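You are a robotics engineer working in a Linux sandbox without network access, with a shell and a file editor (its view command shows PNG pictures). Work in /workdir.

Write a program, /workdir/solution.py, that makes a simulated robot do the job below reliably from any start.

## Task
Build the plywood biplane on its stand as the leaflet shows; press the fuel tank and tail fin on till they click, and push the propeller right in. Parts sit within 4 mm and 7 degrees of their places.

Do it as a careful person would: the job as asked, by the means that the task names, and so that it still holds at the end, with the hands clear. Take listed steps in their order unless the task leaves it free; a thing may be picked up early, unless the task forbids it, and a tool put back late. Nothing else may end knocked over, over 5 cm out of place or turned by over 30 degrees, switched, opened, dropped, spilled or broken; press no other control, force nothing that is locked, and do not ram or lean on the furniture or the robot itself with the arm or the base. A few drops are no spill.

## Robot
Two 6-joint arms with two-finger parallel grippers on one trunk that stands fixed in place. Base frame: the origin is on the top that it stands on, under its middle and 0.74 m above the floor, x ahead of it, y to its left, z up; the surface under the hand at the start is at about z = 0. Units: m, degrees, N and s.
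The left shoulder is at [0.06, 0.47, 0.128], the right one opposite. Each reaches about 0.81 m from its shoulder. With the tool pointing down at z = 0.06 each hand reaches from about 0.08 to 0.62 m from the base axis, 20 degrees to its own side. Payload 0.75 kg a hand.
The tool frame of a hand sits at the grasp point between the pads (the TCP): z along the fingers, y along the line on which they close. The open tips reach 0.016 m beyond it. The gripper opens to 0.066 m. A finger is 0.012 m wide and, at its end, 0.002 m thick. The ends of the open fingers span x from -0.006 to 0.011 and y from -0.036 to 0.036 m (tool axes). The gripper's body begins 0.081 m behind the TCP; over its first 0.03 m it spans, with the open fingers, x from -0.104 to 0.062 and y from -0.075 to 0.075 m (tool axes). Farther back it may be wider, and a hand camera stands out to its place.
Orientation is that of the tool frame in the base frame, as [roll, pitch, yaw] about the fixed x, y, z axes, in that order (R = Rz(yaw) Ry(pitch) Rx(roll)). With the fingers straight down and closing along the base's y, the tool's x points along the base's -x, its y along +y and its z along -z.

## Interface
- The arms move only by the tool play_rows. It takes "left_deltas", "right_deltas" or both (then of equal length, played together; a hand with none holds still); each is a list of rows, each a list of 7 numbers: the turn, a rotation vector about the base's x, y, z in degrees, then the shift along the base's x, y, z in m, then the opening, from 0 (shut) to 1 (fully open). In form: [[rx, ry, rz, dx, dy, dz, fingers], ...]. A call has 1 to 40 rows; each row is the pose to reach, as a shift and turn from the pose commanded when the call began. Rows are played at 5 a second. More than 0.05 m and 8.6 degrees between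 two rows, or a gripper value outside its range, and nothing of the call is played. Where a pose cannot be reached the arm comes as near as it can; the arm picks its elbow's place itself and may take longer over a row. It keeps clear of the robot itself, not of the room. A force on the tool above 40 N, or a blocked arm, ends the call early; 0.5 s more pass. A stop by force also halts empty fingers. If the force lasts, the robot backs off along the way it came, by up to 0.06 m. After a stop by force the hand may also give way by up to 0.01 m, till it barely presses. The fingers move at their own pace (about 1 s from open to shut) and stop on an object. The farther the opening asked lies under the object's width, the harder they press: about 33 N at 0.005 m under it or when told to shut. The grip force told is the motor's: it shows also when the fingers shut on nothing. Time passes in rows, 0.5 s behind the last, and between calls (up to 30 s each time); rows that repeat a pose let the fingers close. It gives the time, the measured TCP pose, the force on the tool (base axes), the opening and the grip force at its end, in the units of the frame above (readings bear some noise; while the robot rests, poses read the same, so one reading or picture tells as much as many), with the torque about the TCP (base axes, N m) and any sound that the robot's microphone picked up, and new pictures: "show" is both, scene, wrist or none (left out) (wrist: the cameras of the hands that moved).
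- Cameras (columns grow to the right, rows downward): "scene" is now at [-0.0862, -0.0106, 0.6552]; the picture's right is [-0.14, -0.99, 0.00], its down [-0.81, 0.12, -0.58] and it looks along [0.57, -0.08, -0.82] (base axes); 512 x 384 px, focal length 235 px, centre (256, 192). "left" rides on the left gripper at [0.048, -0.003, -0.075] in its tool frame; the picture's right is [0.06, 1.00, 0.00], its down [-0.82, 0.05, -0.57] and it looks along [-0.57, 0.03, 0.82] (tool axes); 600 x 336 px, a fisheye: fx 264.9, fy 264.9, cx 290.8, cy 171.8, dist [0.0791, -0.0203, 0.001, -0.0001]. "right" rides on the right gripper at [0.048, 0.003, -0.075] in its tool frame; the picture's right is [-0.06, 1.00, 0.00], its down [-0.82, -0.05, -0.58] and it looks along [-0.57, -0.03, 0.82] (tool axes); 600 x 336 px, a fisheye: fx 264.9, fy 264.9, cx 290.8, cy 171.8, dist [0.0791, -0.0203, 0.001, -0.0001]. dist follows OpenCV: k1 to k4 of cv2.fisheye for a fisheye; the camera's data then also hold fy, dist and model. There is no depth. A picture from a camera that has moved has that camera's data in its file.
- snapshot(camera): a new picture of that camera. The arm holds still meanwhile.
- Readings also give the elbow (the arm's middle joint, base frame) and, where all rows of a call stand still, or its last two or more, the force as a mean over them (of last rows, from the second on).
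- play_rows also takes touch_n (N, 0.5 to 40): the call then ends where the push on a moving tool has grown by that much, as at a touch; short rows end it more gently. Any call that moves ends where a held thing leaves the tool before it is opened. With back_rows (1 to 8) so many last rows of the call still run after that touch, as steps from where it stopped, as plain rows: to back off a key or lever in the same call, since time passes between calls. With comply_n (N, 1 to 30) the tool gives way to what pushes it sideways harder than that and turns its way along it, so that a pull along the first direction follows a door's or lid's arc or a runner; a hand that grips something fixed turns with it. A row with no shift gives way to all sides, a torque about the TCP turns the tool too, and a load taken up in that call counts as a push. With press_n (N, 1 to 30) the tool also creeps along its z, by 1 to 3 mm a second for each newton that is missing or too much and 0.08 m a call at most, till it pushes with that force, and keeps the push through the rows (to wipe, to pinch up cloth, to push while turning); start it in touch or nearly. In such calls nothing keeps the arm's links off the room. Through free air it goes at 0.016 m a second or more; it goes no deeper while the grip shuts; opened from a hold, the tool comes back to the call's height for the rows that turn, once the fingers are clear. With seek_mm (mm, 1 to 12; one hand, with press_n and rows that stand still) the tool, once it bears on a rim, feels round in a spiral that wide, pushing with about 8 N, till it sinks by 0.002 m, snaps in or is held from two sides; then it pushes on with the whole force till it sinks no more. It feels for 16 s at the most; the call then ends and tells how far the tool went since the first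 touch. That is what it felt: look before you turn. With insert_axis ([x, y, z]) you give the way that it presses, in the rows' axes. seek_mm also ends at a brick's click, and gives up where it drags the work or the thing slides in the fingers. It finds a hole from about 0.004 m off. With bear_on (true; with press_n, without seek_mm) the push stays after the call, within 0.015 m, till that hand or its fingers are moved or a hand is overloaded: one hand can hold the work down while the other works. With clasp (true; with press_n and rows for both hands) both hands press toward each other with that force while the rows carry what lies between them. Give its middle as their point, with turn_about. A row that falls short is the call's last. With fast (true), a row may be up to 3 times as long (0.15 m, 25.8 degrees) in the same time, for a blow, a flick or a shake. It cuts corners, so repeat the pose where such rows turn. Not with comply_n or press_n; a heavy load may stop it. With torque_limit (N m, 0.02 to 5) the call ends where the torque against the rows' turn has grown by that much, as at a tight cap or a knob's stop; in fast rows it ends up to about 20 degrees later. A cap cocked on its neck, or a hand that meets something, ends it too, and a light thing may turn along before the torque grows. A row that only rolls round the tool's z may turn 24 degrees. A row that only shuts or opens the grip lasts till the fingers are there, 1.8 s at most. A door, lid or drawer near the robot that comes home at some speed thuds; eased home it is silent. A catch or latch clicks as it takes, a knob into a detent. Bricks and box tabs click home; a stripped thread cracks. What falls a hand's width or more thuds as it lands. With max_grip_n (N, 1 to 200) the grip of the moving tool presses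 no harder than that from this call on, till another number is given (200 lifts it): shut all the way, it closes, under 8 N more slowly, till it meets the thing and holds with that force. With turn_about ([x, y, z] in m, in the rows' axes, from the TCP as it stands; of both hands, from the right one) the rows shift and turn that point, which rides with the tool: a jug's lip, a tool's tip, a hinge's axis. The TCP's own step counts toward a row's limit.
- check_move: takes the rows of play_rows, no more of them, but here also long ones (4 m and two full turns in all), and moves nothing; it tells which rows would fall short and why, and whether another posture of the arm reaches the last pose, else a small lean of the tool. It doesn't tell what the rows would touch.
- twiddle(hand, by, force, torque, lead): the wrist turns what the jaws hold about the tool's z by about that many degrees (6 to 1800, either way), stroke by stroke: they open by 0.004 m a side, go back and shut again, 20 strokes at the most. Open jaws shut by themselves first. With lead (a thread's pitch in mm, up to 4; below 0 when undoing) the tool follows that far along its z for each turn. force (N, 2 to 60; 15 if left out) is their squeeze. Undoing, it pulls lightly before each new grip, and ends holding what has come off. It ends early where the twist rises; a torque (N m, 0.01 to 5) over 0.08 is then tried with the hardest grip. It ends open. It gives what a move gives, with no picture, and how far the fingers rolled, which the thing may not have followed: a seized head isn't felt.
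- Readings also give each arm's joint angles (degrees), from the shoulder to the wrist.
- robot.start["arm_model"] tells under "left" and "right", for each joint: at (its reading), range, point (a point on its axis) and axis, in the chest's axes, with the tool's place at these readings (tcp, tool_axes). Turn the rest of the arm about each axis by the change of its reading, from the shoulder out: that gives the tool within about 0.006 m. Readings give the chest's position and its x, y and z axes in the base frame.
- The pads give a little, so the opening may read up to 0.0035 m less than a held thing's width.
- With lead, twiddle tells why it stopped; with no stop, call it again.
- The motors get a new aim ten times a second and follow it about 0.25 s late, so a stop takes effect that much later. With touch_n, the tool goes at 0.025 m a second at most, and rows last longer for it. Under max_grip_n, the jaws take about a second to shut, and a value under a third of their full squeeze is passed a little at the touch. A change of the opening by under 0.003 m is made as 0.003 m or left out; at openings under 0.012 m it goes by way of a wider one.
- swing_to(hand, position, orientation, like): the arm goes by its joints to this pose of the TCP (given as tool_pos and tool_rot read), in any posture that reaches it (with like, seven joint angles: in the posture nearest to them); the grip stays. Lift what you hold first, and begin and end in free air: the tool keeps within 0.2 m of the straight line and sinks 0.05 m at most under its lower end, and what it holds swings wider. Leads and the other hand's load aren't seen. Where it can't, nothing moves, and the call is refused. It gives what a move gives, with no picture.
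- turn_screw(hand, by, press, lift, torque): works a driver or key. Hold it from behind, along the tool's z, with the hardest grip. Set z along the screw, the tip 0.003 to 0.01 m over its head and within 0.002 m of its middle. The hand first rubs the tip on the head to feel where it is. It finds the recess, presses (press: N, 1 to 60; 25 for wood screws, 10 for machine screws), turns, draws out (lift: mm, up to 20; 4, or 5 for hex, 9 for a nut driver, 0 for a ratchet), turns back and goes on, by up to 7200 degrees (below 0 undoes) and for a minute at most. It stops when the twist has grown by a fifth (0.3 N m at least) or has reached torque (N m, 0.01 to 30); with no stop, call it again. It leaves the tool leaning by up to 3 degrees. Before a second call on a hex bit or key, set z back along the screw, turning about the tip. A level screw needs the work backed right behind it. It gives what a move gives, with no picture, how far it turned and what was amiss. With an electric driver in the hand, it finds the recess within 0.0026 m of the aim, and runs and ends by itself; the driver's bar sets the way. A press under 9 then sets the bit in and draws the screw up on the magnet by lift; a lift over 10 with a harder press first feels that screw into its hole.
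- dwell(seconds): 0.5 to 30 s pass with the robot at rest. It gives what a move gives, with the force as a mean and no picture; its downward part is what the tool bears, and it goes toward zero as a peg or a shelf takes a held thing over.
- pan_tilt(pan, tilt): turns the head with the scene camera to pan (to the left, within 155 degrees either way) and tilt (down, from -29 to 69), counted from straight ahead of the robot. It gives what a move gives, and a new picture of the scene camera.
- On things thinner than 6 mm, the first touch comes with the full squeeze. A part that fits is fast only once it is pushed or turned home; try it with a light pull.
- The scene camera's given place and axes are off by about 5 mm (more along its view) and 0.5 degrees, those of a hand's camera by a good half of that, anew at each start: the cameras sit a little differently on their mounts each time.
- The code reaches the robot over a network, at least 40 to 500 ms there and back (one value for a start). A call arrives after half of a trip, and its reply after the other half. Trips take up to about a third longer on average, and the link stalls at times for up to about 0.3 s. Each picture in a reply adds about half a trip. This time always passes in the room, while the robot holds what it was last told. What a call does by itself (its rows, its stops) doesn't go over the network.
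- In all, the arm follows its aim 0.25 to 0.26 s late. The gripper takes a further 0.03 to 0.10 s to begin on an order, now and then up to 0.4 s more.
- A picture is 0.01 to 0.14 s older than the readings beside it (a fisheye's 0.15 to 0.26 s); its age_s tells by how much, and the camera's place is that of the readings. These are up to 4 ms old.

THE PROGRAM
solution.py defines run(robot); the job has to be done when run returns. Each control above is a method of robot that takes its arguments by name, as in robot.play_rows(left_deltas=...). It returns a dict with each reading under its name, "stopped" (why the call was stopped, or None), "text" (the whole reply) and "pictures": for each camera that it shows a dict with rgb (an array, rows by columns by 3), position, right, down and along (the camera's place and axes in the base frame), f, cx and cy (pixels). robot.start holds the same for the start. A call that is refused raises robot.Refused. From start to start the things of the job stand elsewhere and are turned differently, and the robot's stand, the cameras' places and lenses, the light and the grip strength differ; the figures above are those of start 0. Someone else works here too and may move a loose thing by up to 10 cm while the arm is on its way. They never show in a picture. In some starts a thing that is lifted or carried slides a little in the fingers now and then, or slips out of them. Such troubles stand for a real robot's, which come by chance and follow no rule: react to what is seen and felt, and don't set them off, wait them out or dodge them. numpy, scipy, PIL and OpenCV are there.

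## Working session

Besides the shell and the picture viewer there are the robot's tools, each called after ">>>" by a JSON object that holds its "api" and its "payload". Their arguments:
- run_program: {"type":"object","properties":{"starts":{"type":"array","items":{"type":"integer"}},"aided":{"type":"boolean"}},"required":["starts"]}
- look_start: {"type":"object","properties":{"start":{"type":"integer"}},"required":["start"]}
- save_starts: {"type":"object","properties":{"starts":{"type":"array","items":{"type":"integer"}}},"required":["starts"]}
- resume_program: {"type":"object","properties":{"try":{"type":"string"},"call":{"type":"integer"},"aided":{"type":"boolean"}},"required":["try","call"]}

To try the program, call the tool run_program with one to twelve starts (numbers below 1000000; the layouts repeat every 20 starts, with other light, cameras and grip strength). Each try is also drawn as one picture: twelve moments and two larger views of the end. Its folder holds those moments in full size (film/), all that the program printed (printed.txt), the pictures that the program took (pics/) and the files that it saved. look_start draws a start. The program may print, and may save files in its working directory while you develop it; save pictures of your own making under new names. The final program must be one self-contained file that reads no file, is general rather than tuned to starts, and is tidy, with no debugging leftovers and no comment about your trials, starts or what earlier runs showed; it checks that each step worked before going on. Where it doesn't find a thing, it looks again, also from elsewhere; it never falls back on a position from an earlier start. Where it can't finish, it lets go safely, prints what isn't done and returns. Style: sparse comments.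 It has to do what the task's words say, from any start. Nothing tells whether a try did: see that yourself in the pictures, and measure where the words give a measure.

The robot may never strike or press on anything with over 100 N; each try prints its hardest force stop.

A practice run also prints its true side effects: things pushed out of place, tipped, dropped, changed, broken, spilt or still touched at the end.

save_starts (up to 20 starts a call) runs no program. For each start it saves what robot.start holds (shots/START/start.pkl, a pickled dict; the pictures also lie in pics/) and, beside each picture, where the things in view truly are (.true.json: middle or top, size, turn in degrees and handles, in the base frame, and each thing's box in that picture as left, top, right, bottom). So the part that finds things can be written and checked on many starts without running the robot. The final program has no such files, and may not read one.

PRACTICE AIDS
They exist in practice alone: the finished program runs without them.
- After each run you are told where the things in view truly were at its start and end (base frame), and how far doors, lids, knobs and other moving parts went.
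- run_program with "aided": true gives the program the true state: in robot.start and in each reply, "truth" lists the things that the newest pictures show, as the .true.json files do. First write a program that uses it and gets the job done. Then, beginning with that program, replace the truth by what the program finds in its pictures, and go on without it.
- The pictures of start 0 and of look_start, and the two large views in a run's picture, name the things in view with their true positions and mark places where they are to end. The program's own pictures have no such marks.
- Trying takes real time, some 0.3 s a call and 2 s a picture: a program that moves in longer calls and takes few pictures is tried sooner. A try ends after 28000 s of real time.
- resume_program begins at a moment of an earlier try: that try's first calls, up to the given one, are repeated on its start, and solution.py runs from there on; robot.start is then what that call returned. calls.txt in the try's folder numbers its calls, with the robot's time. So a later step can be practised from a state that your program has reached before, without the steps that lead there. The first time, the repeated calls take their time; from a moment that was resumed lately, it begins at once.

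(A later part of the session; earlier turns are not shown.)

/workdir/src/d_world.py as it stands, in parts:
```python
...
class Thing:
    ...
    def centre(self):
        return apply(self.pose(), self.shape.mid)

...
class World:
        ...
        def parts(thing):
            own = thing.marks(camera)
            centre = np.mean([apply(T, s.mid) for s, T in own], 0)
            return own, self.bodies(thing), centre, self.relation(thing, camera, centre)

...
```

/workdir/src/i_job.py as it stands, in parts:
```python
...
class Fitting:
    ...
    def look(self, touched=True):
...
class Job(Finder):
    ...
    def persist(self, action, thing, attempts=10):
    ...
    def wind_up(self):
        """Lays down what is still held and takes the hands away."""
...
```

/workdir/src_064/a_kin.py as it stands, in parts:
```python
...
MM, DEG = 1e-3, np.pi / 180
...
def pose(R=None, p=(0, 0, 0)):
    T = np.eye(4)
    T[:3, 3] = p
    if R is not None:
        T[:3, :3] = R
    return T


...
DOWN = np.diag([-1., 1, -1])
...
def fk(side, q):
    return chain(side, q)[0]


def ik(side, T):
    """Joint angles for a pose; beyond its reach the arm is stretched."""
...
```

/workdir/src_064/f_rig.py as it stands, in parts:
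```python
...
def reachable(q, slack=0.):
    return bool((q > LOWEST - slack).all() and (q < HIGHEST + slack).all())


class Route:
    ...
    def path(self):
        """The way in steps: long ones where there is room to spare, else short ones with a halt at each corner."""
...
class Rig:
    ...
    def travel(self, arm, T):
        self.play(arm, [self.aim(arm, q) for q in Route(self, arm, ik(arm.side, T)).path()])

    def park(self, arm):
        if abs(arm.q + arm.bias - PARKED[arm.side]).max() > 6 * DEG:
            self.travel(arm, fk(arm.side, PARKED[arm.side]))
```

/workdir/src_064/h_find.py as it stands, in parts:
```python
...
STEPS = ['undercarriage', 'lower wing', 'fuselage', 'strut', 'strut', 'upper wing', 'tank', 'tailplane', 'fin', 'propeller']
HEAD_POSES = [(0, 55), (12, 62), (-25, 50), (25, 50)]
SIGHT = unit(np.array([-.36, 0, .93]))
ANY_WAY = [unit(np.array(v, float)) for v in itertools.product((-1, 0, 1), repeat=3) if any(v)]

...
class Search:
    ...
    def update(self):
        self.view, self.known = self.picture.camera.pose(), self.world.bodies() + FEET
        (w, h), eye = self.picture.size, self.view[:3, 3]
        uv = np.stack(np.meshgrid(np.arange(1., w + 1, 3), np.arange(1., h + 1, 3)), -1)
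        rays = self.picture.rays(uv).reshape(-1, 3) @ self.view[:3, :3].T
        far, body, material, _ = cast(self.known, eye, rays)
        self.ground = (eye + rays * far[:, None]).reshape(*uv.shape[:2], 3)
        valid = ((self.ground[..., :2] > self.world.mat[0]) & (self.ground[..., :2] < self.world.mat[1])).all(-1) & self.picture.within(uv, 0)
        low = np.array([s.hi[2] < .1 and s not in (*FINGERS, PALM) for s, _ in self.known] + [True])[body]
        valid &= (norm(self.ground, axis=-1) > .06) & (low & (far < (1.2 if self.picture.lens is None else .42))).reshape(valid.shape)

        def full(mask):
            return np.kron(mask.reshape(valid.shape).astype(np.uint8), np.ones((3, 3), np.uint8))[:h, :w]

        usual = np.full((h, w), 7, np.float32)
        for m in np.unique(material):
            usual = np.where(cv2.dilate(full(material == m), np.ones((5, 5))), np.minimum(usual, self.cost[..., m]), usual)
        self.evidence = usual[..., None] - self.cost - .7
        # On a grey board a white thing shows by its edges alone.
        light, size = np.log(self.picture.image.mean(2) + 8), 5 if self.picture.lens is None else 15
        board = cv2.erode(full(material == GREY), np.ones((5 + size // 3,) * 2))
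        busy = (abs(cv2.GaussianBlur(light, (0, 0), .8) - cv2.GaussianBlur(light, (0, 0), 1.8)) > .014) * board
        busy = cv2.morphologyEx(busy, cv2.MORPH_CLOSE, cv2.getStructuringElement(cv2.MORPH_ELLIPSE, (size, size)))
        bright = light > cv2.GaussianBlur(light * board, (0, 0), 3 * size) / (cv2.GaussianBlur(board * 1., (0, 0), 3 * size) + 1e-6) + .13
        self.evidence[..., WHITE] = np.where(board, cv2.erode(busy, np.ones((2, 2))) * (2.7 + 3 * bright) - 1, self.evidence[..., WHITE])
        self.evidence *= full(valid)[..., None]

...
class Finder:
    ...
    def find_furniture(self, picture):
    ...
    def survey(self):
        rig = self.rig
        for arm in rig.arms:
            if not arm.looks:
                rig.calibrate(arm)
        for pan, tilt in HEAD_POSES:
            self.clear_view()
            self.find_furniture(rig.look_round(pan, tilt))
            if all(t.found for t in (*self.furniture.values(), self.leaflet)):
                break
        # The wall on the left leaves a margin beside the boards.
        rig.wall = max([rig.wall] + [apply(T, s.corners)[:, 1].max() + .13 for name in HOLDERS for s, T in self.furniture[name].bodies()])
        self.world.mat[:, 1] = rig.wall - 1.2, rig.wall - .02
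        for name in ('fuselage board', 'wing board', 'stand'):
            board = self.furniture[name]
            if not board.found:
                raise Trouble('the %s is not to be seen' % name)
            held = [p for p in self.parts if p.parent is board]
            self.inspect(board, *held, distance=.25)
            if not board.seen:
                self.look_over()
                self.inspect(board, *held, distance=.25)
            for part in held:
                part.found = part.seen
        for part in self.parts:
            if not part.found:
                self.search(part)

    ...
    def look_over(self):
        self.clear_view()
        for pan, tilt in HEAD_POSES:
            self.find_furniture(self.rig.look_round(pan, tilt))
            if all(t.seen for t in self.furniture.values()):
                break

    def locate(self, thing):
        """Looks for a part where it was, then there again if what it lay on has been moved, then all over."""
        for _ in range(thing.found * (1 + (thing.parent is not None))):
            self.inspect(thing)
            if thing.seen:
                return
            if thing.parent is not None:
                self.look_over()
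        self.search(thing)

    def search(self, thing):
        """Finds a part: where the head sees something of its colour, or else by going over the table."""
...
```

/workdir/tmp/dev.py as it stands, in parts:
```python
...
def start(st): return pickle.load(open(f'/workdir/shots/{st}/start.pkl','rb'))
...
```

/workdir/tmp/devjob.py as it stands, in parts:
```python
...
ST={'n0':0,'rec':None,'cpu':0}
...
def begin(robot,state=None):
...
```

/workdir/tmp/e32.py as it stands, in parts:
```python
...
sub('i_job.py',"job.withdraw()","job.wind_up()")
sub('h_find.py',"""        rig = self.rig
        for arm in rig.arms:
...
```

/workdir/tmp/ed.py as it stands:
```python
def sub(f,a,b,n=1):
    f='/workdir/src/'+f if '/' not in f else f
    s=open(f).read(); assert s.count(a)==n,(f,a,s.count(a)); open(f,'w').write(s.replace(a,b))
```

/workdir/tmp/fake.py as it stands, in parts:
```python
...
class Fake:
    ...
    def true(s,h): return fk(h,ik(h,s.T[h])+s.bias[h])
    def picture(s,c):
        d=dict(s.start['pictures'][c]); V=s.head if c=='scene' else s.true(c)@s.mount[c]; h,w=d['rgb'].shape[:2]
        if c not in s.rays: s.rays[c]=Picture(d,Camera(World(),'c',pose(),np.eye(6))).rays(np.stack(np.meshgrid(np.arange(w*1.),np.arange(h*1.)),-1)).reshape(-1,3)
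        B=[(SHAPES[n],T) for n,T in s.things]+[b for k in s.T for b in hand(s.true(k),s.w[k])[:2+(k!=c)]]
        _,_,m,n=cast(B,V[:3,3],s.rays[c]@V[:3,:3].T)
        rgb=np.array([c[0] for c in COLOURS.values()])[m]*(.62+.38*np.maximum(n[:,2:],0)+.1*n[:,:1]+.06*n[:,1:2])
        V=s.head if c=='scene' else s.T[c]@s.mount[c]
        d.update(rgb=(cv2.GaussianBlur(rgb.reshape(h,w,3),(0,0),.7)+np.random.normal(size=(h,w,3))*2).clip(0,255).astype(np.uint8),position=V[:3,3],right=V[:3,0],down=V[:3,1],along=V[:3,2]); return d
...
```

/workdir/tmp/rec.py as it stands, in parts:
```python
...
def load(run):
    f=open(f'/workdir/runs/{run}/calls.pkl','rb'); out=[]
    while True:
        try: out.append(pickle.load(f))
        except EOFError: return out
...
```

View /workdir/tmp/o.png

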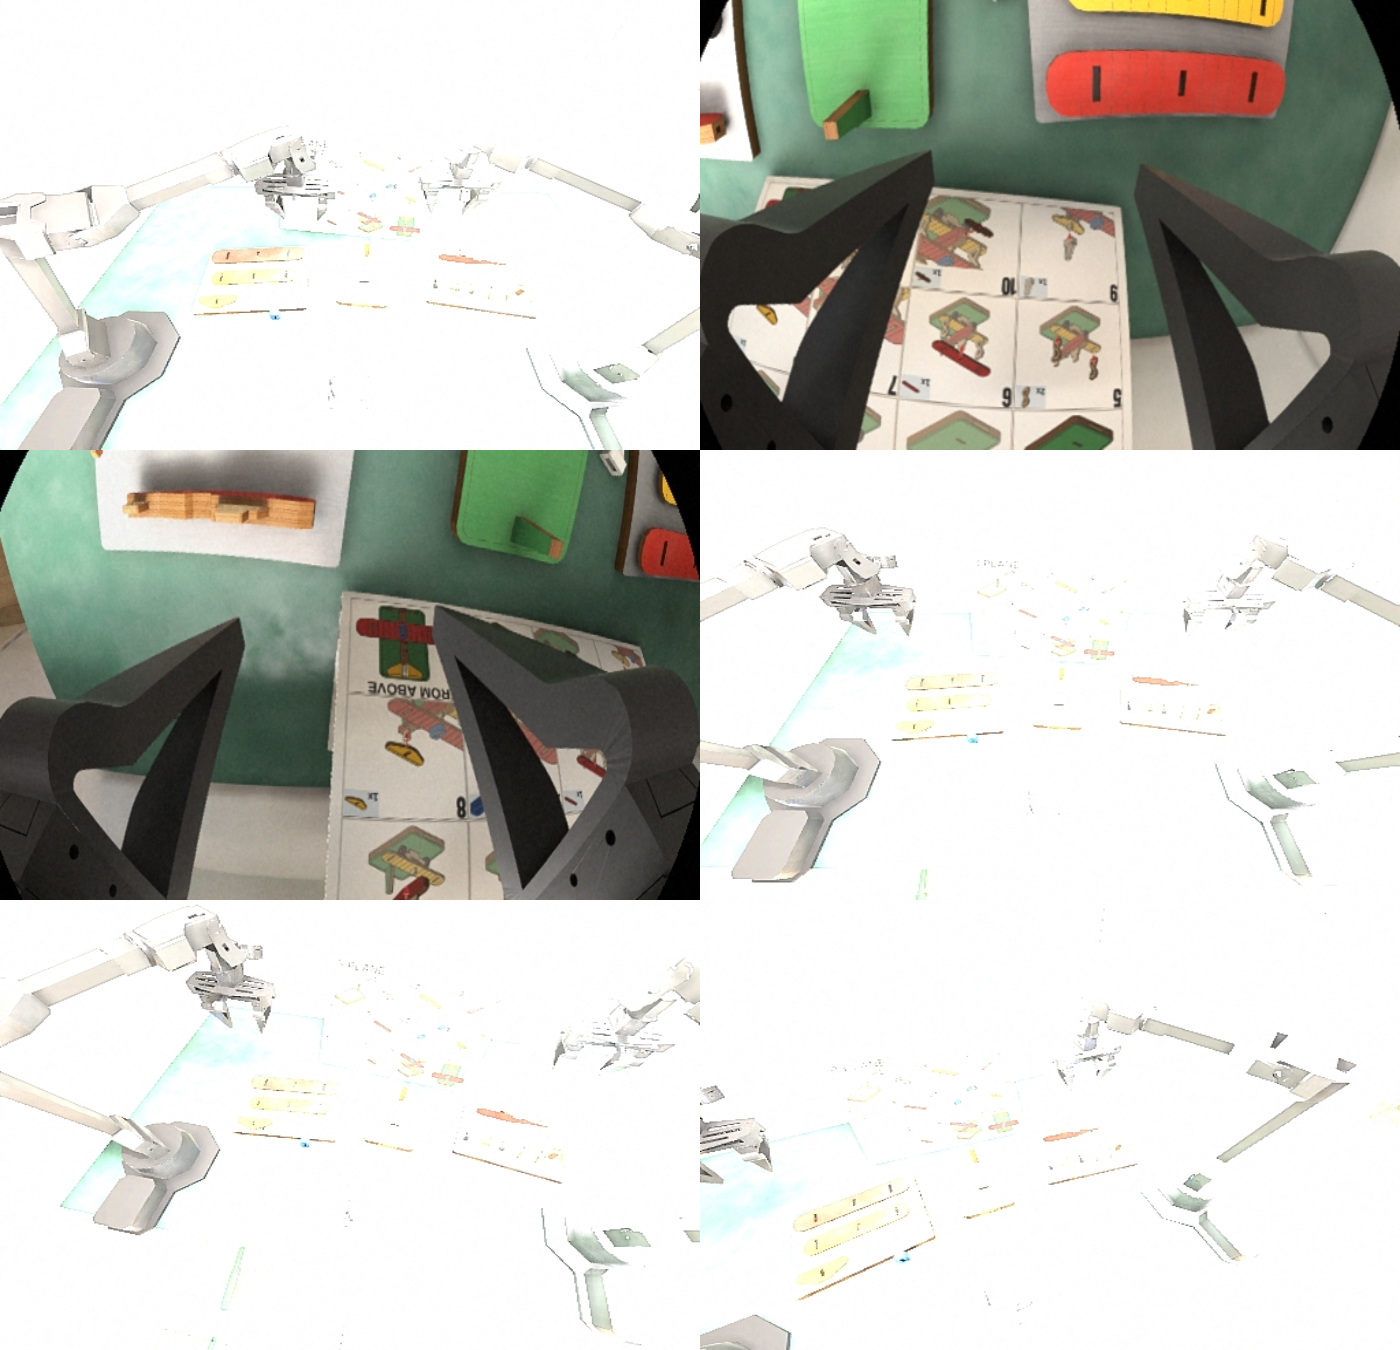

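```bash
cd /workdir; ls shots | head -30 | tr '\n' ' '; python3 - <<'E'
import json,glob
f=sorted(glob.glob('/workdir/shots/3/pics/*scene*.true.json'))[0]
d=json.load(open(f)); print(json.dumps(d)[:2500])
E
sed -n 1,60p src/a_kin.py | grep -n -E "DOWN|SHOULDER|def " ; python3 - <<'E'
import sys; sys.path[:0]=['/workdir/src']
from i_job import *
np.set_printoptions(precision=3,suppress=True)
for s in PARKED: print(fk(s,PARKED[s]))
for x,y,z in ((.2,.2,.26),(.2,.05,.26),(.3,.2,.26),(.15,.2,.3),(.25,.33,.26),(.25,.1,.3),(.33,.15,.28)):
    print(x,y,z,ik('left',pose(DOWN,(x,y,z)))/DEG, reachable(ik('left',pose(DOWN,(x,y,z)))))
E
```

```text
0 1 10 11 12 13 14 15 16 17 18 19 2 3 4 5 6 7 8 9 {"time_s": 0.0, "things": [{"name": "biplane stand", "centre": [0.305, 0.044, 0.041], "size": [0.124, 0.184, 0.082], "yaw": 93.0, "tilt": 0, "foot_top_z": [0.0, 0.082], "box": [229, 183, 269, 234]}, {"name": "undercarriage", "centre": [0.153, -0.343, 0.036], "size": [0.092, 0.036, 0.071], "yaw": 90.0, "tilt": 0, "foot_top_z": [0.0, 0.071], "box": [363, 242, 400, 257]}, {"name": "lower wing", "centre": [0.27, 0.344, 0.028], "size": [0.204, 0.042, 0.006], "yaw": -108.0, "tilt": 0, "foot_top_z": [0.025, 0.031], "box": [126, 198, 184, 226]}, {"name": "fuselage", "centre": [0.14, -0.102, 0.035], "size": [0.019, 0.167, 0.07], "yaw": 177.0, "tilt": 0, "foot_top_z": [0.0, 0.07], "box": [268, 246, 327, 261]}, {"name": "wing strut", "centre": [0.24, -0.277, 0.036], "size": [0.006, 0.036, 0.064], "yaw": -91.0, "tilt": 0, "foot_top_z": [0.004, 0.068], "box": [348, 213, 358, 231]}, {"name": "wing strut", "centre": [0.24, -0.315, 0.036], "size": [0.006, 0.036, 0.064], "yaw": -91.0, "tilt": 0, "foot_top_z": [0.004, 0.068], "box": [360, 214, 371, 231]}, {"name": "upper wing", "centre": [0.339, 0.322, 0.028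], "size": [0.24, 0.048, 0.006], "yaw": -108.0, "tilt": 0, "foot_top_z": [0.025, 0.031], "box": [135, 180, 200, 209]}, {"name": "tailplane", "centre": [0.224, 0.435, 0.028], "size": [0.088, 0.034, 0.006], "yaw": -108.0, "tilt": 0, "foot_top_z": [0.025, 0.031], "box": [110, 215, 136, 229]}, {"name": "propeller", "centre": [0.256, -0.351, 0.043], "size": [0.084, 0.035, 0.02], "yaw": -1.0, "tilt": 0, "foot_top_z": [0.033, 0.053], "box": [370, 206, 385, 230]}, {"name": "fuel tank", "centre": [0.157, 0.367, 0.007], "size": [0.02, 0.036, 0.013], "yaw": 52.0, "tilt": 0, "foot_top_z": [0.0, 0.013], "box": [132, 241, 146, 254]}, {"name": "tail fin", "centre": [0.21, 0.198, 0.006], "size": [0.016, 0.031, 0.043], "yaw": 143.0, "tilt": 99, "foot_top_z": [-0.005, 0.018], "box": [191, 224, 207, 237]}, {"name": "biplane leaflet", "centre": [0.546, 0.076, 0.133], "size": [0.42, 0.193, 0.265], "yaw": -92.0, "tilt": 0, "foot_top_z": [0.0, 0.265], "box": [177, 84, 308, 177]}, {"name": "wing parts board", "centre": [0.274, 0.343, 0.013], "size": [0.26, 0.2, 0.025], "yaw": -108.0, "tilt": 0, "foot_top_z": [0.0, 0.025], "box": [104, 179, 207, 254]}, {"name": "fuselage parts board", "centre": [0.287, -0.261, 0.025], "size": [0.25, 0.19, 0.05], "yaw": -91.0, "tilt": 0, "foot_top_z": [0.0, 0.05], "box": [301, 188, 390, 243]}]}
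26:def rx(a):
31:def ry(a):
36:def rz(a):
41:def turn(w):
45:def rotvec(R):
49:def skew(v):
53:def unit(v):
57:def pose(R=None, p=(0, 0, 0)):
[[-1.     0.     0.     0.34 ]
 [-0.     1.    -0.     0.321]
 [-0.    -0.    -1.     0.239]
 [ 0.     0.     0.     1.   ]]
[[-1.    -0.     0.     0.34 ]
 [ 0.     1.     0.    -0.321]
 [-0.     0.    -1.     0.239]
 [ 0.     0.     0.     1.   ]]
0.2 0.2 0.26 [-62.592 -10.241  95.27    0.     94.97  -62.592] True
0.2 0.05 0.26 [-71.565  18.118  59.332   0.    102.551 -71.565] True
0.3 0.2 0.26 [-48.366   0.662  83.117   0.     96.221 -48.366] True
0.15 0.2 0.3 [-71.565 -12.732  90.013   0.    102.719 -71.565] True
0.25 0.33 0.26 [-36.384 -22.969 106.779   0.     96.19  -36.384] True
0.25 0.1 0.3 [-62.819  14.26   57.136   0.    108.605 -62.819] True
0.33 0.15 0.28 [-49.844  13.504  62.216   0.    104.28  -49.844] True
```

```bash
cd /workdir; python3 - <<'E'
import json,glob
for k in range(20):
    f=sorted(glob.glob('/workdir/shots/%d/pics/*scene*.true.json'%k))[0]
    d=json.load(open(f))['things']
    print(k,' | '.join('%s %.2f %.2f %d'%(t['name'][:9],*t['centre'][:2],t['yaw']) for t in d if t['name'] in('biplane stand','biplane leaflet','wing parts board','fuselage parts board')))
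E
```

```text
0 biplane s 0.25 -0.01 118 | wing part 0.28 0.26 -91 | biplane l 0.53 -0.04 -93 | fuselage  0.29 -0.36 -93
1 biplane s 0.33 0.07 -101 | wing part 0.34 0.35 -94 | fuselage  0.35 -0.22 -83 | biplane l 0.60 0.05 -93
2 biplane s 0.30 0.05 159 | wing part 0.29 0.39 -93 | fuselage  0.27 -0.26 -88 | biplane l 0.52 0.10 -93
3 biplane s 0.30 0.04 93 | biplane l 0.55 0.08 -92 | wing part 0.27 0.34 -108 | fuselage  0.29 -0.26 -91
4 biplane s 0.25 -0.05 -91 | biplane l 0.57 -0.01 -89 | wing part 0.30 0.18 -86 | fuselage  0.30 -0.35 -86
5 biplane s 0.32 -0.02 159 | fuselage  0.34 -0.30 -95 | wing part 0.35 0.30 -91 | biplane l 0.58 0.05 -86
6 biplane s 0.30 0.06 -69 | fuselage  0.33 -0.22 -74 | wing part 0.34 0.33 -94 | biplane l 0.60 0.07 -95
7 biplane s 0.29 0.02 -26 | wing part 0.34 0.36 -85 | fuselage  0.35 -0.25 -93 | biplane l 0.60 0.09 -92
8 biplane s 0.33 -0.01 -83 | wing part 0.32 0.30 -94 | fuselage  0.32 -0.28 -87 | biplane l 0.58 -0.01 -80
9 biplane s 0.29 -0.09 -166 | fuselage  0.33 -0.35 -93 | wing part 0.28 0.28 -66 | biplane l 0.59 -0.08 -86
10 biplane s 0.30 -0.08 -122 | fuselage  0.35 -0.35 -91 | wing part 0.33 0.21 -95 | biplane l 0.58 -0.01 -89
11 biplane s 0.25 -0.06 41 | fuselage  0.29 -0.34 -89 | biplane l 0.52 -0.04 -86 | wing part 0.28 0.28 -89
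12 biplane s 0.29 0.02 15 | fuselage  0.34 -0.24 -87 | wing part 0.34 0.33 -92 | biplane l 0.59 0.09 -96
13 biplane s 0.30 -0.03 56 | wing part 0.28 0.26 -84 | fuselage  0.30 -0.34 -85 | biplane l 0.56 -0.05 -92
14 biplane s 0.34 0.06 41 | fuselage  0.35 -0.22 -91 | wing part 0.34 0.33 -82 | biplane l 0.60 0.09 -83
15 biplane s 0.29 -0.03 -94 | biplane l 0.54 0.00 -96 | wing part 0.27 0.24 -85 | fuselage  0.29 -0.31 -98
16 biplane s 0.32 0.06 -117 | fuselage  0.32 -0.19 -94 | biplane l 0.60 0.09 -88 | wing part 0.30 0.39 -79
17 biplane s 0.28 0.08 89 | fuselage  0.36 -0.19 -88 | wing part 0.33 0.44 -90 | biplane l 0.61 0.04 -89
18 biplane s 0.30 0.08 -100 | fuselage  0.35 -0.17 -92 | wing part 0.34 0.43 -79 | biplane l 0.60 0.15 -93
19 biplane s 0.28 -0.05 89 | fuselage  0.34 -0.34 -88 | wing part 0.27 0.26 -58 | biplane l 0.62 -0.03 -88
```

```bash
cd /workdir/tmp; cat > e41.py <<'E'
from ed import sub
sub('h_find.py',"(far < (1.2 if self.picture.lens is None else .42))","(far < max(1.83 * eye[2], .42))")
sub('h_find.py',"""HEAD_POSES = [(0, 55), (12, 62), (-25, 50), (25, 50)]
""","""HEAD_POSES = [(0, 55), (12, 62), (-25, 50), (25, 50)]
HIGH_POINTS = np.array([(.24, .08, .26), (.24, .34, .26), (.18, .22, .28), (.3, .2, .26)])
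""")
sub('h_find.py',"""                break
        # The wall on the left""","""                break
        else:
            self.look_down(lambda: all(t.found for t in (*self.furniture.values(), self.leaflet)))
        # The wall on the left""")
sub('h_find.py',"""            if all(t.seen for t in self.furniture.values()):
                break

""","""            if all(t.seen for t in self.furniture.values()):
                break
        if not any(t.seen for t in self.furniture.values()):
            self.look_down(lambda: False, 2)

    def look_down(self, enough, count=len(HIGH_POINTS)):
        \"\"\"Where the head makes out too little, the hands look at the table from high up.\"\"\"
        for point, arm in itertools.product(HIGH_POINTS[:count], self.rig.arms):
            if not arm.held and not enough():
                self.rig.travel(arm, pose(DOWN, point * [1, np.sign(SHOULDER[arm.side][1]), 1]))
                self.find_furniture(self.rig.look(arm))
                self.rig.park(arm)

""")
E
python3 e41.py; cd ..; cat > solution.py <<'E'
import sys; sys.path[:0]=['/workdir/tmp']
from devjob import *
class Glare:
    def __init__(s,r): s.r=r; s.Refused=r.Refused; s.start=s.white(r.start)
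    def white(s,r):
        p=r.get('pictures',{}).get('scene')
        if p: p['rgb']=np.clip(np.asarray(p['rgb'],float)*4.5,0,255).astype(np.uint8)
        return r
    def __getattr__(s,k): return lambda **kw:s.white(getattr(s.r,k)(**kw))
def run(robot):
    T={t['name']:t for t in robot.start['truth']}
    job=begin(Glare(robot))
    try: job.persist(lambda _:job.survey(),job.parts[0],3)
    except Exception: print(traceback.format_exc()[-300:])
    out=[]
    for t,n in ((job.stand,'biplane stand'),(job.furniture['wing board'],'wing parts board'),(job.furniture['fuselage board'],'fuselage parts board'),(job.leaflet,'biplane leaflet')):
        out.append('%s %s %s'%(t.name[:5],t.found,n in T and ((t.centre()-T[n]['centre'])[:2]*1e3).round()))
    print(' | '.join(out),'missing',[p.name for p in job.parts if not p.found],'calls',ST['rec'].n)
    job.wind_up()
E
```

```text
(no output)
```

>>> {"api": "run_program", "payload": {"starts": [415,0,2,4,9,17,18,19], "aided": true}}

```text
start 415: the program ran to its end; ended at 720 s after 182 calls; force stops 0; side effects: none; picture: runs/065_start415/film.png
truly, at the start (base frame, m): biplane stand middle [0.286, -0.029, 0.041], turned -94.0 degrees; undercarriage middle [0.248, -0.239, 0.04], turned -98.0 degrees; lower wing middle [0.264, 0.243, 0.028], turned -85.0 degrees; fuselage middle [0.34, -0.304, 0.051], turned 172.0 degrees; wing strut middle [0.239, -0.321, 0.036], turned -98.0 degrees; wing strut middle [0.233, -0.358, 0.036], turned -98.0 degrees; upper wing middle [0.336, 0.249, 0.028], turned -85.0 degrees; tailplane middle [0.186, 0.307, 0.028], turned -85.0 degrees; propeller middle [0.244, -0.397, 0.043], turned -8.0 degrees; fuel tank middle [0.159, 0.171, 0.018], turned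 98.0 degrees; tail fin middle [0.261, 0.086, 0.006], turned -31.0 degrees; fuselage parts board middle [0.286, -0.311, 0.025], turned -98.0 degrees; wing parts board middle [0.269, 0.243, 0.013], turned -85.0 degrees; biplane leaflet middle [0.539, 0.001, 0.133], turned -96.0 degrees
truly, at the end (base frame, m): biplane stand middle [0.323, -0.112, 0.041], turned -98.0 degrees; undercarriage middle [0.248, -0.239, 0.04], turned -98.0 degrees; lower wing middle [0.264, 0.243, 0.028], turned -85.0 degrees; fuselage middle [0.34, -0.304, 0.051], turned 172.0 degrees; wing strut middle [0.239, -0.321, 0.036], turned -98.0 degrees; wing strut middle [0.233, -0.358, 0.036], turned -98.0 degrees; upper wing middle [0.336, 0.249, 0.028], turned -85.0 degrees; tailplane middle [0.186, 0.307, 0.028], turned -85.0 degrees; propeller middle [0.244, -0.397, 0.043], turned -8.0 degrees; fuel tank middle [0.159, 0.171, 0.018], turned 98.0 degrees; tail fin middle [0.261, 0.086, 0.006], turned -31.0 degrees; fuselage parts board middle [0.286, -0.311, 0.025], turned -98.0 degrees; wing parts board middle [0.269, 0.243, 0.013], turned -85.0 degrees; biplane leaflet middle [0.539, 0.001, 0.133], turned -96.0 degrees
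stand True [-2.  0.] | wing  True [-2. -1.] | fusel True [67. 20.] | leafl True [-11.   1.] missing [] calls 181

start 0: the program ran to its end; ended at 454 s after 133 calls; force stops 0; side effects: none; picture: runs/065_start0/film.png
truly, at the start (base frame, m): biplane stand middle [0.252, -0.013, 0.041], turned 118.0 degrees; undercarriage middle [0.281, -0.161, 0.036], turned 176.0 degrees; lower wing middle [0.276, 0.263, 0.028], turned -91.0 degrees; fuselage middle [0.289, -0.547, 0.035], turned -94.0 degrees; wing strut middle [0.246, -0.377, 0.036], turned -93.0 degrees; wing strut middle [0.244, -0.415, 0.036], turned -93.0 degrees; upper wing middle [0.349, 0.262, 0.028], turned -91.0 degrees; tailplane middle [0.206, 0.336, 0.028], turned -91.0 degrees; propeller middle [0.258, -0.452, 0.043], turned -3.0 degrees; fuel tank middle [0.135, 0.202, 0.007], turned 89.0 degrees; tail fin middle [0.203, 0.177, 0.038], turned -1.0 degrees; wing parts board middle [0.281, 0.263, 0.013], turned -91.0 degrees; biplane leaflet middle [0.534, -0.045, 0.133], turned -93.0 degrees; fuselage parts board middle [0.293, -0.363, 0.025], turned -93.0 degrees
truly, at the end (base frame, m): biplane stand middle [0.252, -0.013, 0.041], turned 118.0 degrees; undercarriage middle [0.38, -0.165, 0.037], turned 176.0 degrees; lower wing middle [0.276, 0.263, 0.028], turned -91.0 degrees; fuselage middle [0.289, -0.547, 0.035], turned -94.0 degrees; wing strut middle [0.246, -0.377, 0.036], turned -93.0 degrees; wing strut middle [0.244, -0.415, 0.036], turned -93.0 degrees; upper wing middle [0.349, 0.262, 0.028], turned -91.0 degrees; tailplane middle [0.206, 0.336, 0.028], turned -91.0 degrees; propeller middle [0.258, -0.452, 0.043], turned -3.0 degrees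; fuel tank middle [0.135, 0.202, 0.007], turned 89.0 degrees; tail fin middle [0.203, 0.177, 0.038], turned -1.0 degrees; fuselage parts board middle [0.293, -0.363, 0.025], turned -93.0 degrees; wing parts board middle [0.281, 0.263, 0.013], turned -91.0 degrees; biplane leaflet middle [0.534, -0.045, 0.133], turned -93.0 degrees
stand True [3. 3.] | wing  True [-1.  2.] | fusel True [95. 28.] | leafl True [  4. -12.] missing [] calls 132

start 2: the program ran to its end; ended at 383 s after 102 calls; force stops 0; side effects: none; picture: runs/065_start2/film.png
truly, at the start (base frame, m): biplane stand middle [0.299, 0.051, 0.041], turned 159.0 degrees; undercarriage middle [0.118, -0.034, 0.036], turned -122.0 degrees; lower wing middle [0.281, 0.391, 0.028], turned -93.0 degrees; fuselage middle [0.322, -0.239, 0.051], turned -178.0 degrees; wing strut middle [0.225, -0.273, 0.036], turned -88.0 degrees; wing strut middle [0.226, -0.311, 0.036], turned -88.0 degrees; upper wing middle [0.354, 0.388, 0.028], turned -93.0 degrees; tailplane middle [0.213, 0.467, 0.028], turned -93.0 degrees; propeller middle [0.243, -0.347, 0.043], turned 2.0 degrees; fuel tank middle [0.168, 0.298, 0.015], turned -94.0 degrees; tail fin middle [0.166, 0.157, 0.006], turned 32.0 degrees; wing parts board middle [0.286, 0.391, 0.013], turned -93.0 degrees; fuselage parts board middle [0.27, -0.255, 0.025], turned -88.0 degrees; biplane leaflet middle [0.524, 0.098, 0.133], turned -93.0 degrees
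truly, at the end (base frame, m): biplane stand middle [0.299, 0.051, 0.041], turned 159.0 degrees; undercarriage middle [0.118, -0.034, 0.036], turned -122.0 degrees; lower wing middle [0.281, 0.391, 0.028], turned -93.0 degrees; fuselage middle [0.322, -0.239, 0.051], turned -178.0 degrees; wing strut middle [0.225, -0.273, 0.036], turned -88.0 degrees; wing strut middle [0.226, -0.311, 0.036], turned -88.0 degrees; upper wing middle [0.354, 0.388, 0.028], turned -93.0 degrees; tailplane middle [0.213, 0.467, 0.028], turned -93.0 degrees; propeller middle [0.243, -0.347, 0.043], turned 2.0 degrees; fuel tank middle [0.168, 0.298, 0.015], turned -94.0 degrees; tail fin middle [0.166, 0.157, 0.006], turned 32.0 degrees; wing parts board middle [0.286, 0.391, 0.013], turned -93.0 degrees; fuselage parts board middle [0.27, -0.255, 0.025], turned -88.0 degrees; biplane leaflet middle [0.524, 0.098, 0.133], turned -93.0 degrees
stand True [ 1. -2.] | wing  True [ 4. -2.] | fusel True [-1. -2.] | leafl True [22. -4.] missing [] calls 101

start 4: the program ran to its end; ended at 463 s after 125 calls; force stops 0; side effects: none; picture: runs/065_start4/film.png
truly, at the start (base frame, m): biplane stand middle [0.248, -0.054, 0.041], turned -91.0 degrees; undercarriage middle [0.252, -0.292, 0.04], turned -86.0 degrees; lower wing middle [0.291, 0.18, 0.028], turned -86.0 degrees; fuselage middle [0.251, -0.171, 0.035], turned -72.0 degrees; wing strut middle [0.26, -0.374, 0.036], turned -86.0 degrees; wing strut middle [0.262, -0.412, 0.036], turned -86.0 degrees; upper wing middle [0.364, 0.185, 0.028], turned -86.0 degrees; tailplane middle [0.216, 0.248, 0.028], turned -86.0 degrees; propeller middle [0.281, -0.447, 0.043], turned 4.0 degrees; fuel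 tank middle [0.222, 0.154, 0.023], turned 4.0 degrees; tail fin middle [0.127, 0.126, 0.006], turned -52.0 degrees; biplane leaflet middle [0.568, -0.005, 0.133], turned -89.0 degrees; wing parts board middle [0.296, 0.18, 0.013], turned -86.0 degrees; fuselage parts board middle [0.304, -0.355, 0.025], turned -86.0 degrees
truly, at the end (base frame, m): biplane stand middle [0.248, -0.054, 0.041], turned -91.0 degrees; undercarriage middle [0.252, -0.292, 0.04], turned -86.0 degrees; lower wing middle [0.291, 0.18, 0.028], turned -86.0 degrees; fuselage middle [0.251, -0.171, 0.035], turned -72.0 degrees; wing strut middle [0.26, -0.374, 0.036], turned -86.0 degrees; wing strut middle [0.262, -0.412, 0.036], turned -86.0 degrees; upper wing middle [0.364, 0.185, 0.028], turned -86.0 degrees; tailplane middle [0.216, 0.248, 0.028], turned -86.0 degrees; propeller middle [0.281, -0.447, 0.043], turned 4.0 degrees; fuel tank middle [0.222, 0.154, 0.023], turned 4.0 degrees; tail fin middle [0.127, 0.126, 0.006], turned -52.0 degrees; fuselage parts board middle [0.304, -0.355, 0.025], turned -86.0 degrees; wing parts board middle [0.296, 0.18, 0.013], turned -86.0 degrees; biplane leaflet middle [0.568, -0.005, 0.133], turned -89.0 degrees
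stand True [-1.  1.] | wing  True [-1.  2.] | fusel True [67. 38.] | leafl True [17. 10.] missing [] calls 124

start 9: the program ran to its end; ended at 281 s after 85 calls; force stops 0; side effects: none; picture: runs/065_start9/film.png
truly, at the start (base frame, m): biplane stand middle [0.295, -0.093, 0.041], turned -166.0 degrees; undercarriage middle [0.28, -0.281, 0.04], turned -93.0 degrees; lower wing middle [0.274, 0.274, 0.028], turned -66.0 degrees; fuselage middle [0.377, -0.336, 0.051], turned 177.0 degrees; wing strut middle [0.278, -0.363, 0.036], turned -93.0 degrees; wing strut middle [0.276, -0.401, 0.036], turned -93.0 degrees; upper wing middle [0.34, 0.304, 0.028], turned -66.0 degrees; tailplane middle [0.179, 0.311, 0.028], turned -66.0 degrees; propeller middle [0.29, -0.438, 0.043], turned -3.0 degrees; fuel tank middle [0.359, 0.067, 0.007], turned 67.0 degrees; tail fin middle [0.242, 0.053, 0.006], turned 68.0 degrees; fuselage parts board middle [0.325, -0.349, 0.025], turned -93.0 degrees; wing parts board middle [0.278, 0.276, 0.013], turned -66.0 degrees; biplane leaflet middle [0.59, -0.081, 0.133], turned -86.0 degrees
truly, at the end (base frame, m): biplane stand middle [0.295, -0.093, 0.041], turned -166.0 degrees; undercarriage middle [0.28, -0.281, 0.04], turned -93.0 degrees; lower wing middle [0.274, 0.274, 0.028], turned -66.0 degrees; fuselage middle [0.377, -0.336, 0.051], turned 177.0 degrees; wing strut middle [0.278, -0.363, 0.036], turned -93.0 degrees; wing strut middle [0.276, -0.401, 0.036], turned -93.0 degrees; upper wing middle [0.34, 0.304, 0.028], turned -66.0 degrees; tailplane middle [0.179, 0.311, 0.028], turned -66.0 degrees; propeller middle [0.29, -0.438, 0.043], turned -3.0 degrees; fuel tank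 middle [0.359, 0.067, 0.007], turned 67.0 degrees; tail fin middle [0.242, 0.053, 0.006], turned 68.0 degrees; fuselage parts board middle [0.325, -0.349, 0.025], turned -93.0 degrees; wing parts board middle [0.278, 0.276, 0.013], turned -66.0 degrees; biplane leaflet middle [0.59, -0.081, 0.133], turned -86.0 degrees
stand True [ 0. -2.] | wing  True [ 6. -1.] | fusel True [-3. -2.] | leafl True [  3. -12.] missing [] calls 84

start 17: the program ran to its end; ended at 130 s after 45 calls; force stops 0; side effects: none; picture: runs/065_start17/film.png
truly, at the start (base frame, m): biplane stand middle [0.285, 0.077, 0.041], turned 89.0 degrees; undercarriage middle [0.311, -0.128, 0.04], turned -88.0 degrees; lower wing middle [0.328, 0.439, 0.028], turned -90.0 degrees; fuselage middle [0.413, -0.175, 0.051], turned -178.0 degrees; wing strut middle [0.316, -0.21, 0.036], turned -88.0 degrees; wing strut middle [0.317, -0.248, 0.036], turned -88.0 degrees; upper wing middle [0.401, 0.438, 0.028], turned -90.0 degrees; tailplane middle [0.258, 0.512, 0.028], turned -90.0 degrees; propeller middle [0.335, -0.284, 0.043], turned 2.0 degrees; fuel tank middle [0.192, 0.434, 0.007], turned -108.0 degrees; tail fin middle [0.153, 0.268, 0.006], turned -55.0 degrees; fuselage parts board middle [0.361, -0.192, 0.025], turned -88.0 degrees; wing parts board middle [0.333, 0.439, 0.013], turned -90.0 degrees; biplane leaflet middle [0.606, 0.045, 0.133], turned -89.0 degrees
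truly, at the end (base frame, m): biplane stand middle [0.285, 0.077, 0.041], turned 89.0 degrees; undercarriage middle [0.311, -0.128, 0.04], turned -88.0 degrees; lower wing middle [0.328, 0.439, 0.028], turned -90.0 degrees; fuselage middle [0.413, -0.175, 0.051], turned -178.0 degrees; wing strut middle [0.316, -0.21, 0.036], turned -88.0 degrees; wing strut middle [0.317, -0.248, 0.036], turned -88.0 degrees; upper wing middle [0.401, 0.438, 0.028], turned -90.0 degrees; tailplane middle [0.258, 0.512, 0.028], turned -90.0 degrees; propeller middle [0.335, -0.284, 0.043], turned 2.0 degrees; fuel tank middle [0.192, 0.434, 0.007], turned -108.0 degrees; tail fin middle [0.153, 0.268, 0.006], turned -55.0 degrees; wing parts board middle [0.333, 0.439, 0.013], turned -90.0 degrees; fuselage parts board middle [0.361, -0.192, 0.025], turned -88.0 degrees; biplane leaflet middle [0.606, 0.045, 0.133], turned -89.0 degrees
stand True [-6.  0.] | wing  True [-7.  0.] | fusel True [-4.  0.] | leafl True [  0. -16.] missing [] calls 44

start 18: the program ran to its end; ended at 830 s after 223 calls; force stops 0; side effects: none; picture: runs/065_start18/film.png
truly, at the start (base frame, m): biplane stand middle [0.297, 0.077, 0.041], turned -100.0 degrees; undercarriage middle [0.363, -0.335, 0.036], turned 172.0 degrees; lower wing middle [0.334, 0.433, 0.028], turned -79.0 degrees; fuselage middle [0.446, 0.17, 0.035], turned 3.0 degrees; wing strut middle [0.304, -0.181, 0.036], turned -92.0 degrees; wing strut middle [0.303, -0.219, 0.036], turned -92.0 degrees; upper wing middle [0.406, 0.447, 0.028], turned -79.0 degrees; tailplane middle [0.251, 0.491, 0.028], turned -79.0 degrees; propeller middle [0.318, -0.256, 0.043], turned -2.0 degrees; fuel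 tank middle [0.292, 0.261, 0.007], turned 53.0 degrees; tail fin middle [0.253, 0.191, 0.006], turned -174.0 degrees; fuselage parts board middle [0.351, -0.167, 0.025], turned -92.0 degrees; wing parts board middle [0.339, 0.434, 0.013], turned -79.0 degrees; biplane leaflet middle [0.604, 0.146, 0.133], turned -93.0 degrees
truly, at the end (base frame, m): biplane stand middle [0.297, 0.077, 0.041], turned -100.0 degrees; undercarriage middle [0.363, -0.335, 0.036], turned 172.0 degrees; lower wing middle [0.334, 0.433, 0.028], turned -79.0 degrees; fuselage middle [0.446, 0.17, 0.035], turned 3.0 degrees; wing strut middle [0.304, -0.181, 0.036], turned -92.0 degrees; wing strut middle [0.303, -0.219, 0.036], turned -92.0 degrees; upper wing middle [0.406, 0.447, 0.028], turned -79.0 degrees; tailplane middle [0.251, 0.491, 0.028], turned -79.0 degrees; propeller middle [0.318, -0.256, 0.043], turned -2.0 degrees; fuel tank middle [0.292, 0.261, 0.007], turned 53.0 degrees; tail fin middle [0.253, 0.191, 0.006], turned -174.0 degrees; wing parts board middle [0.339, 0.434, 0.013], turned -79.0 degrees; fuselage parts board middle [0.351, -0.167, 0.025], turned -92.0 degrees; biplane leaflet middle [0.605, 0.146, 0.133], turned -93.0 degrees
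stand True [ 3. -2.] | wing  True [ 4. -2.] | fusel True [ 3. -1.] | leafl True [ 13. -12.] missing [] calls 222

start 19: the program ran to its end; ended at 322 s after 90 calls; force stops 0; side effects: none; picture: runs/065_start19/film.png
truly, at the start (base frame, m): biplane stand middle [0.278, -0.049, 0.041], turned 89.0 degrees; undercarriage middle [0.116, -0.16, 0.036], turned 63.0 degrees; lower wing middle [0.27, 0.259, 0.028], turned -58.0 degrees; fuselage middle [0.177, -0.342, 0.035], turned -178.0 degrees; wing strut middle [0.29, -0.36, 0.036], turned -88.0 degrees; wing strut middle [0.291, -0.398, 0.036], turned -88.0 degrees; upper wing middle [0.332, 0.297, 0.028], turned -58.0 degrees; tailplane middle [0.172, 0.282, 0.028], turned -58.0 degrees; propeller middle [0.308, -0.434, 0.043], turned 2.0 degrees; fuel tank middle [0.214, 0.152, 0.016], turned 87.0 degrees; tail fin middle [0.208, 0.118, 0.006], turned 121.0 degrees; fuselage parts board middle [0.336, -0.343, 0.025], turned -88.0 degrees; wing parts board middle [0.274, 0.261, 0.013], turned -58.0 degrees; biplane leaflet middle [0.616, -0.034, 0.133], turned -88.0 degrees
truly, at the end (base frame, m): biplane stand middle [0.278, -0.049, 0.041], turned 89.0 degrees; undercarriage middle [0.116, -0.16, 0.036], turned 63.0 degrees; lower wing middle [0.27, 0.259, 0.028], turned -58.0 degrees; fuselage middle [0.177, -0.342, 0.035], turned -178.0 degrees; wing strut middle [0.29, -0.36, 0.036], turned -88.0 degrees; wing strut middle [0.291, -0.398, 0.036], turned -88.0 degrees; upper wing middle [0.332, 0.297, 0.028], turned -58.0 degrees; tailplane middle [0.172, 0.282, 0.028], turned -58.0 degrees; propeller middle [0.308, -0.434, 0.043], turned 2.0 degrees; fuel tank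 middle [0.214, 0.152, 0.016], turned 87.0 degrees; tail fin middle [0.208, 0.118, 0.006], turned 121.0 degrees; fuselage parts board middle [0.336, -0.343, 0.025], turned -88.0 degrees; wing parts board middle [0.274, 0.261, 0.013], turned -58.0 degrees; biplane leaflet middle [0.616, -0.034, 0.133], turned -88.0 degrees
stand True [ 4. -0.] | wing  True [4. 1.] | fusel True [-2. -0.] | leafl True [-3. 10.] missing [] calls 89
```

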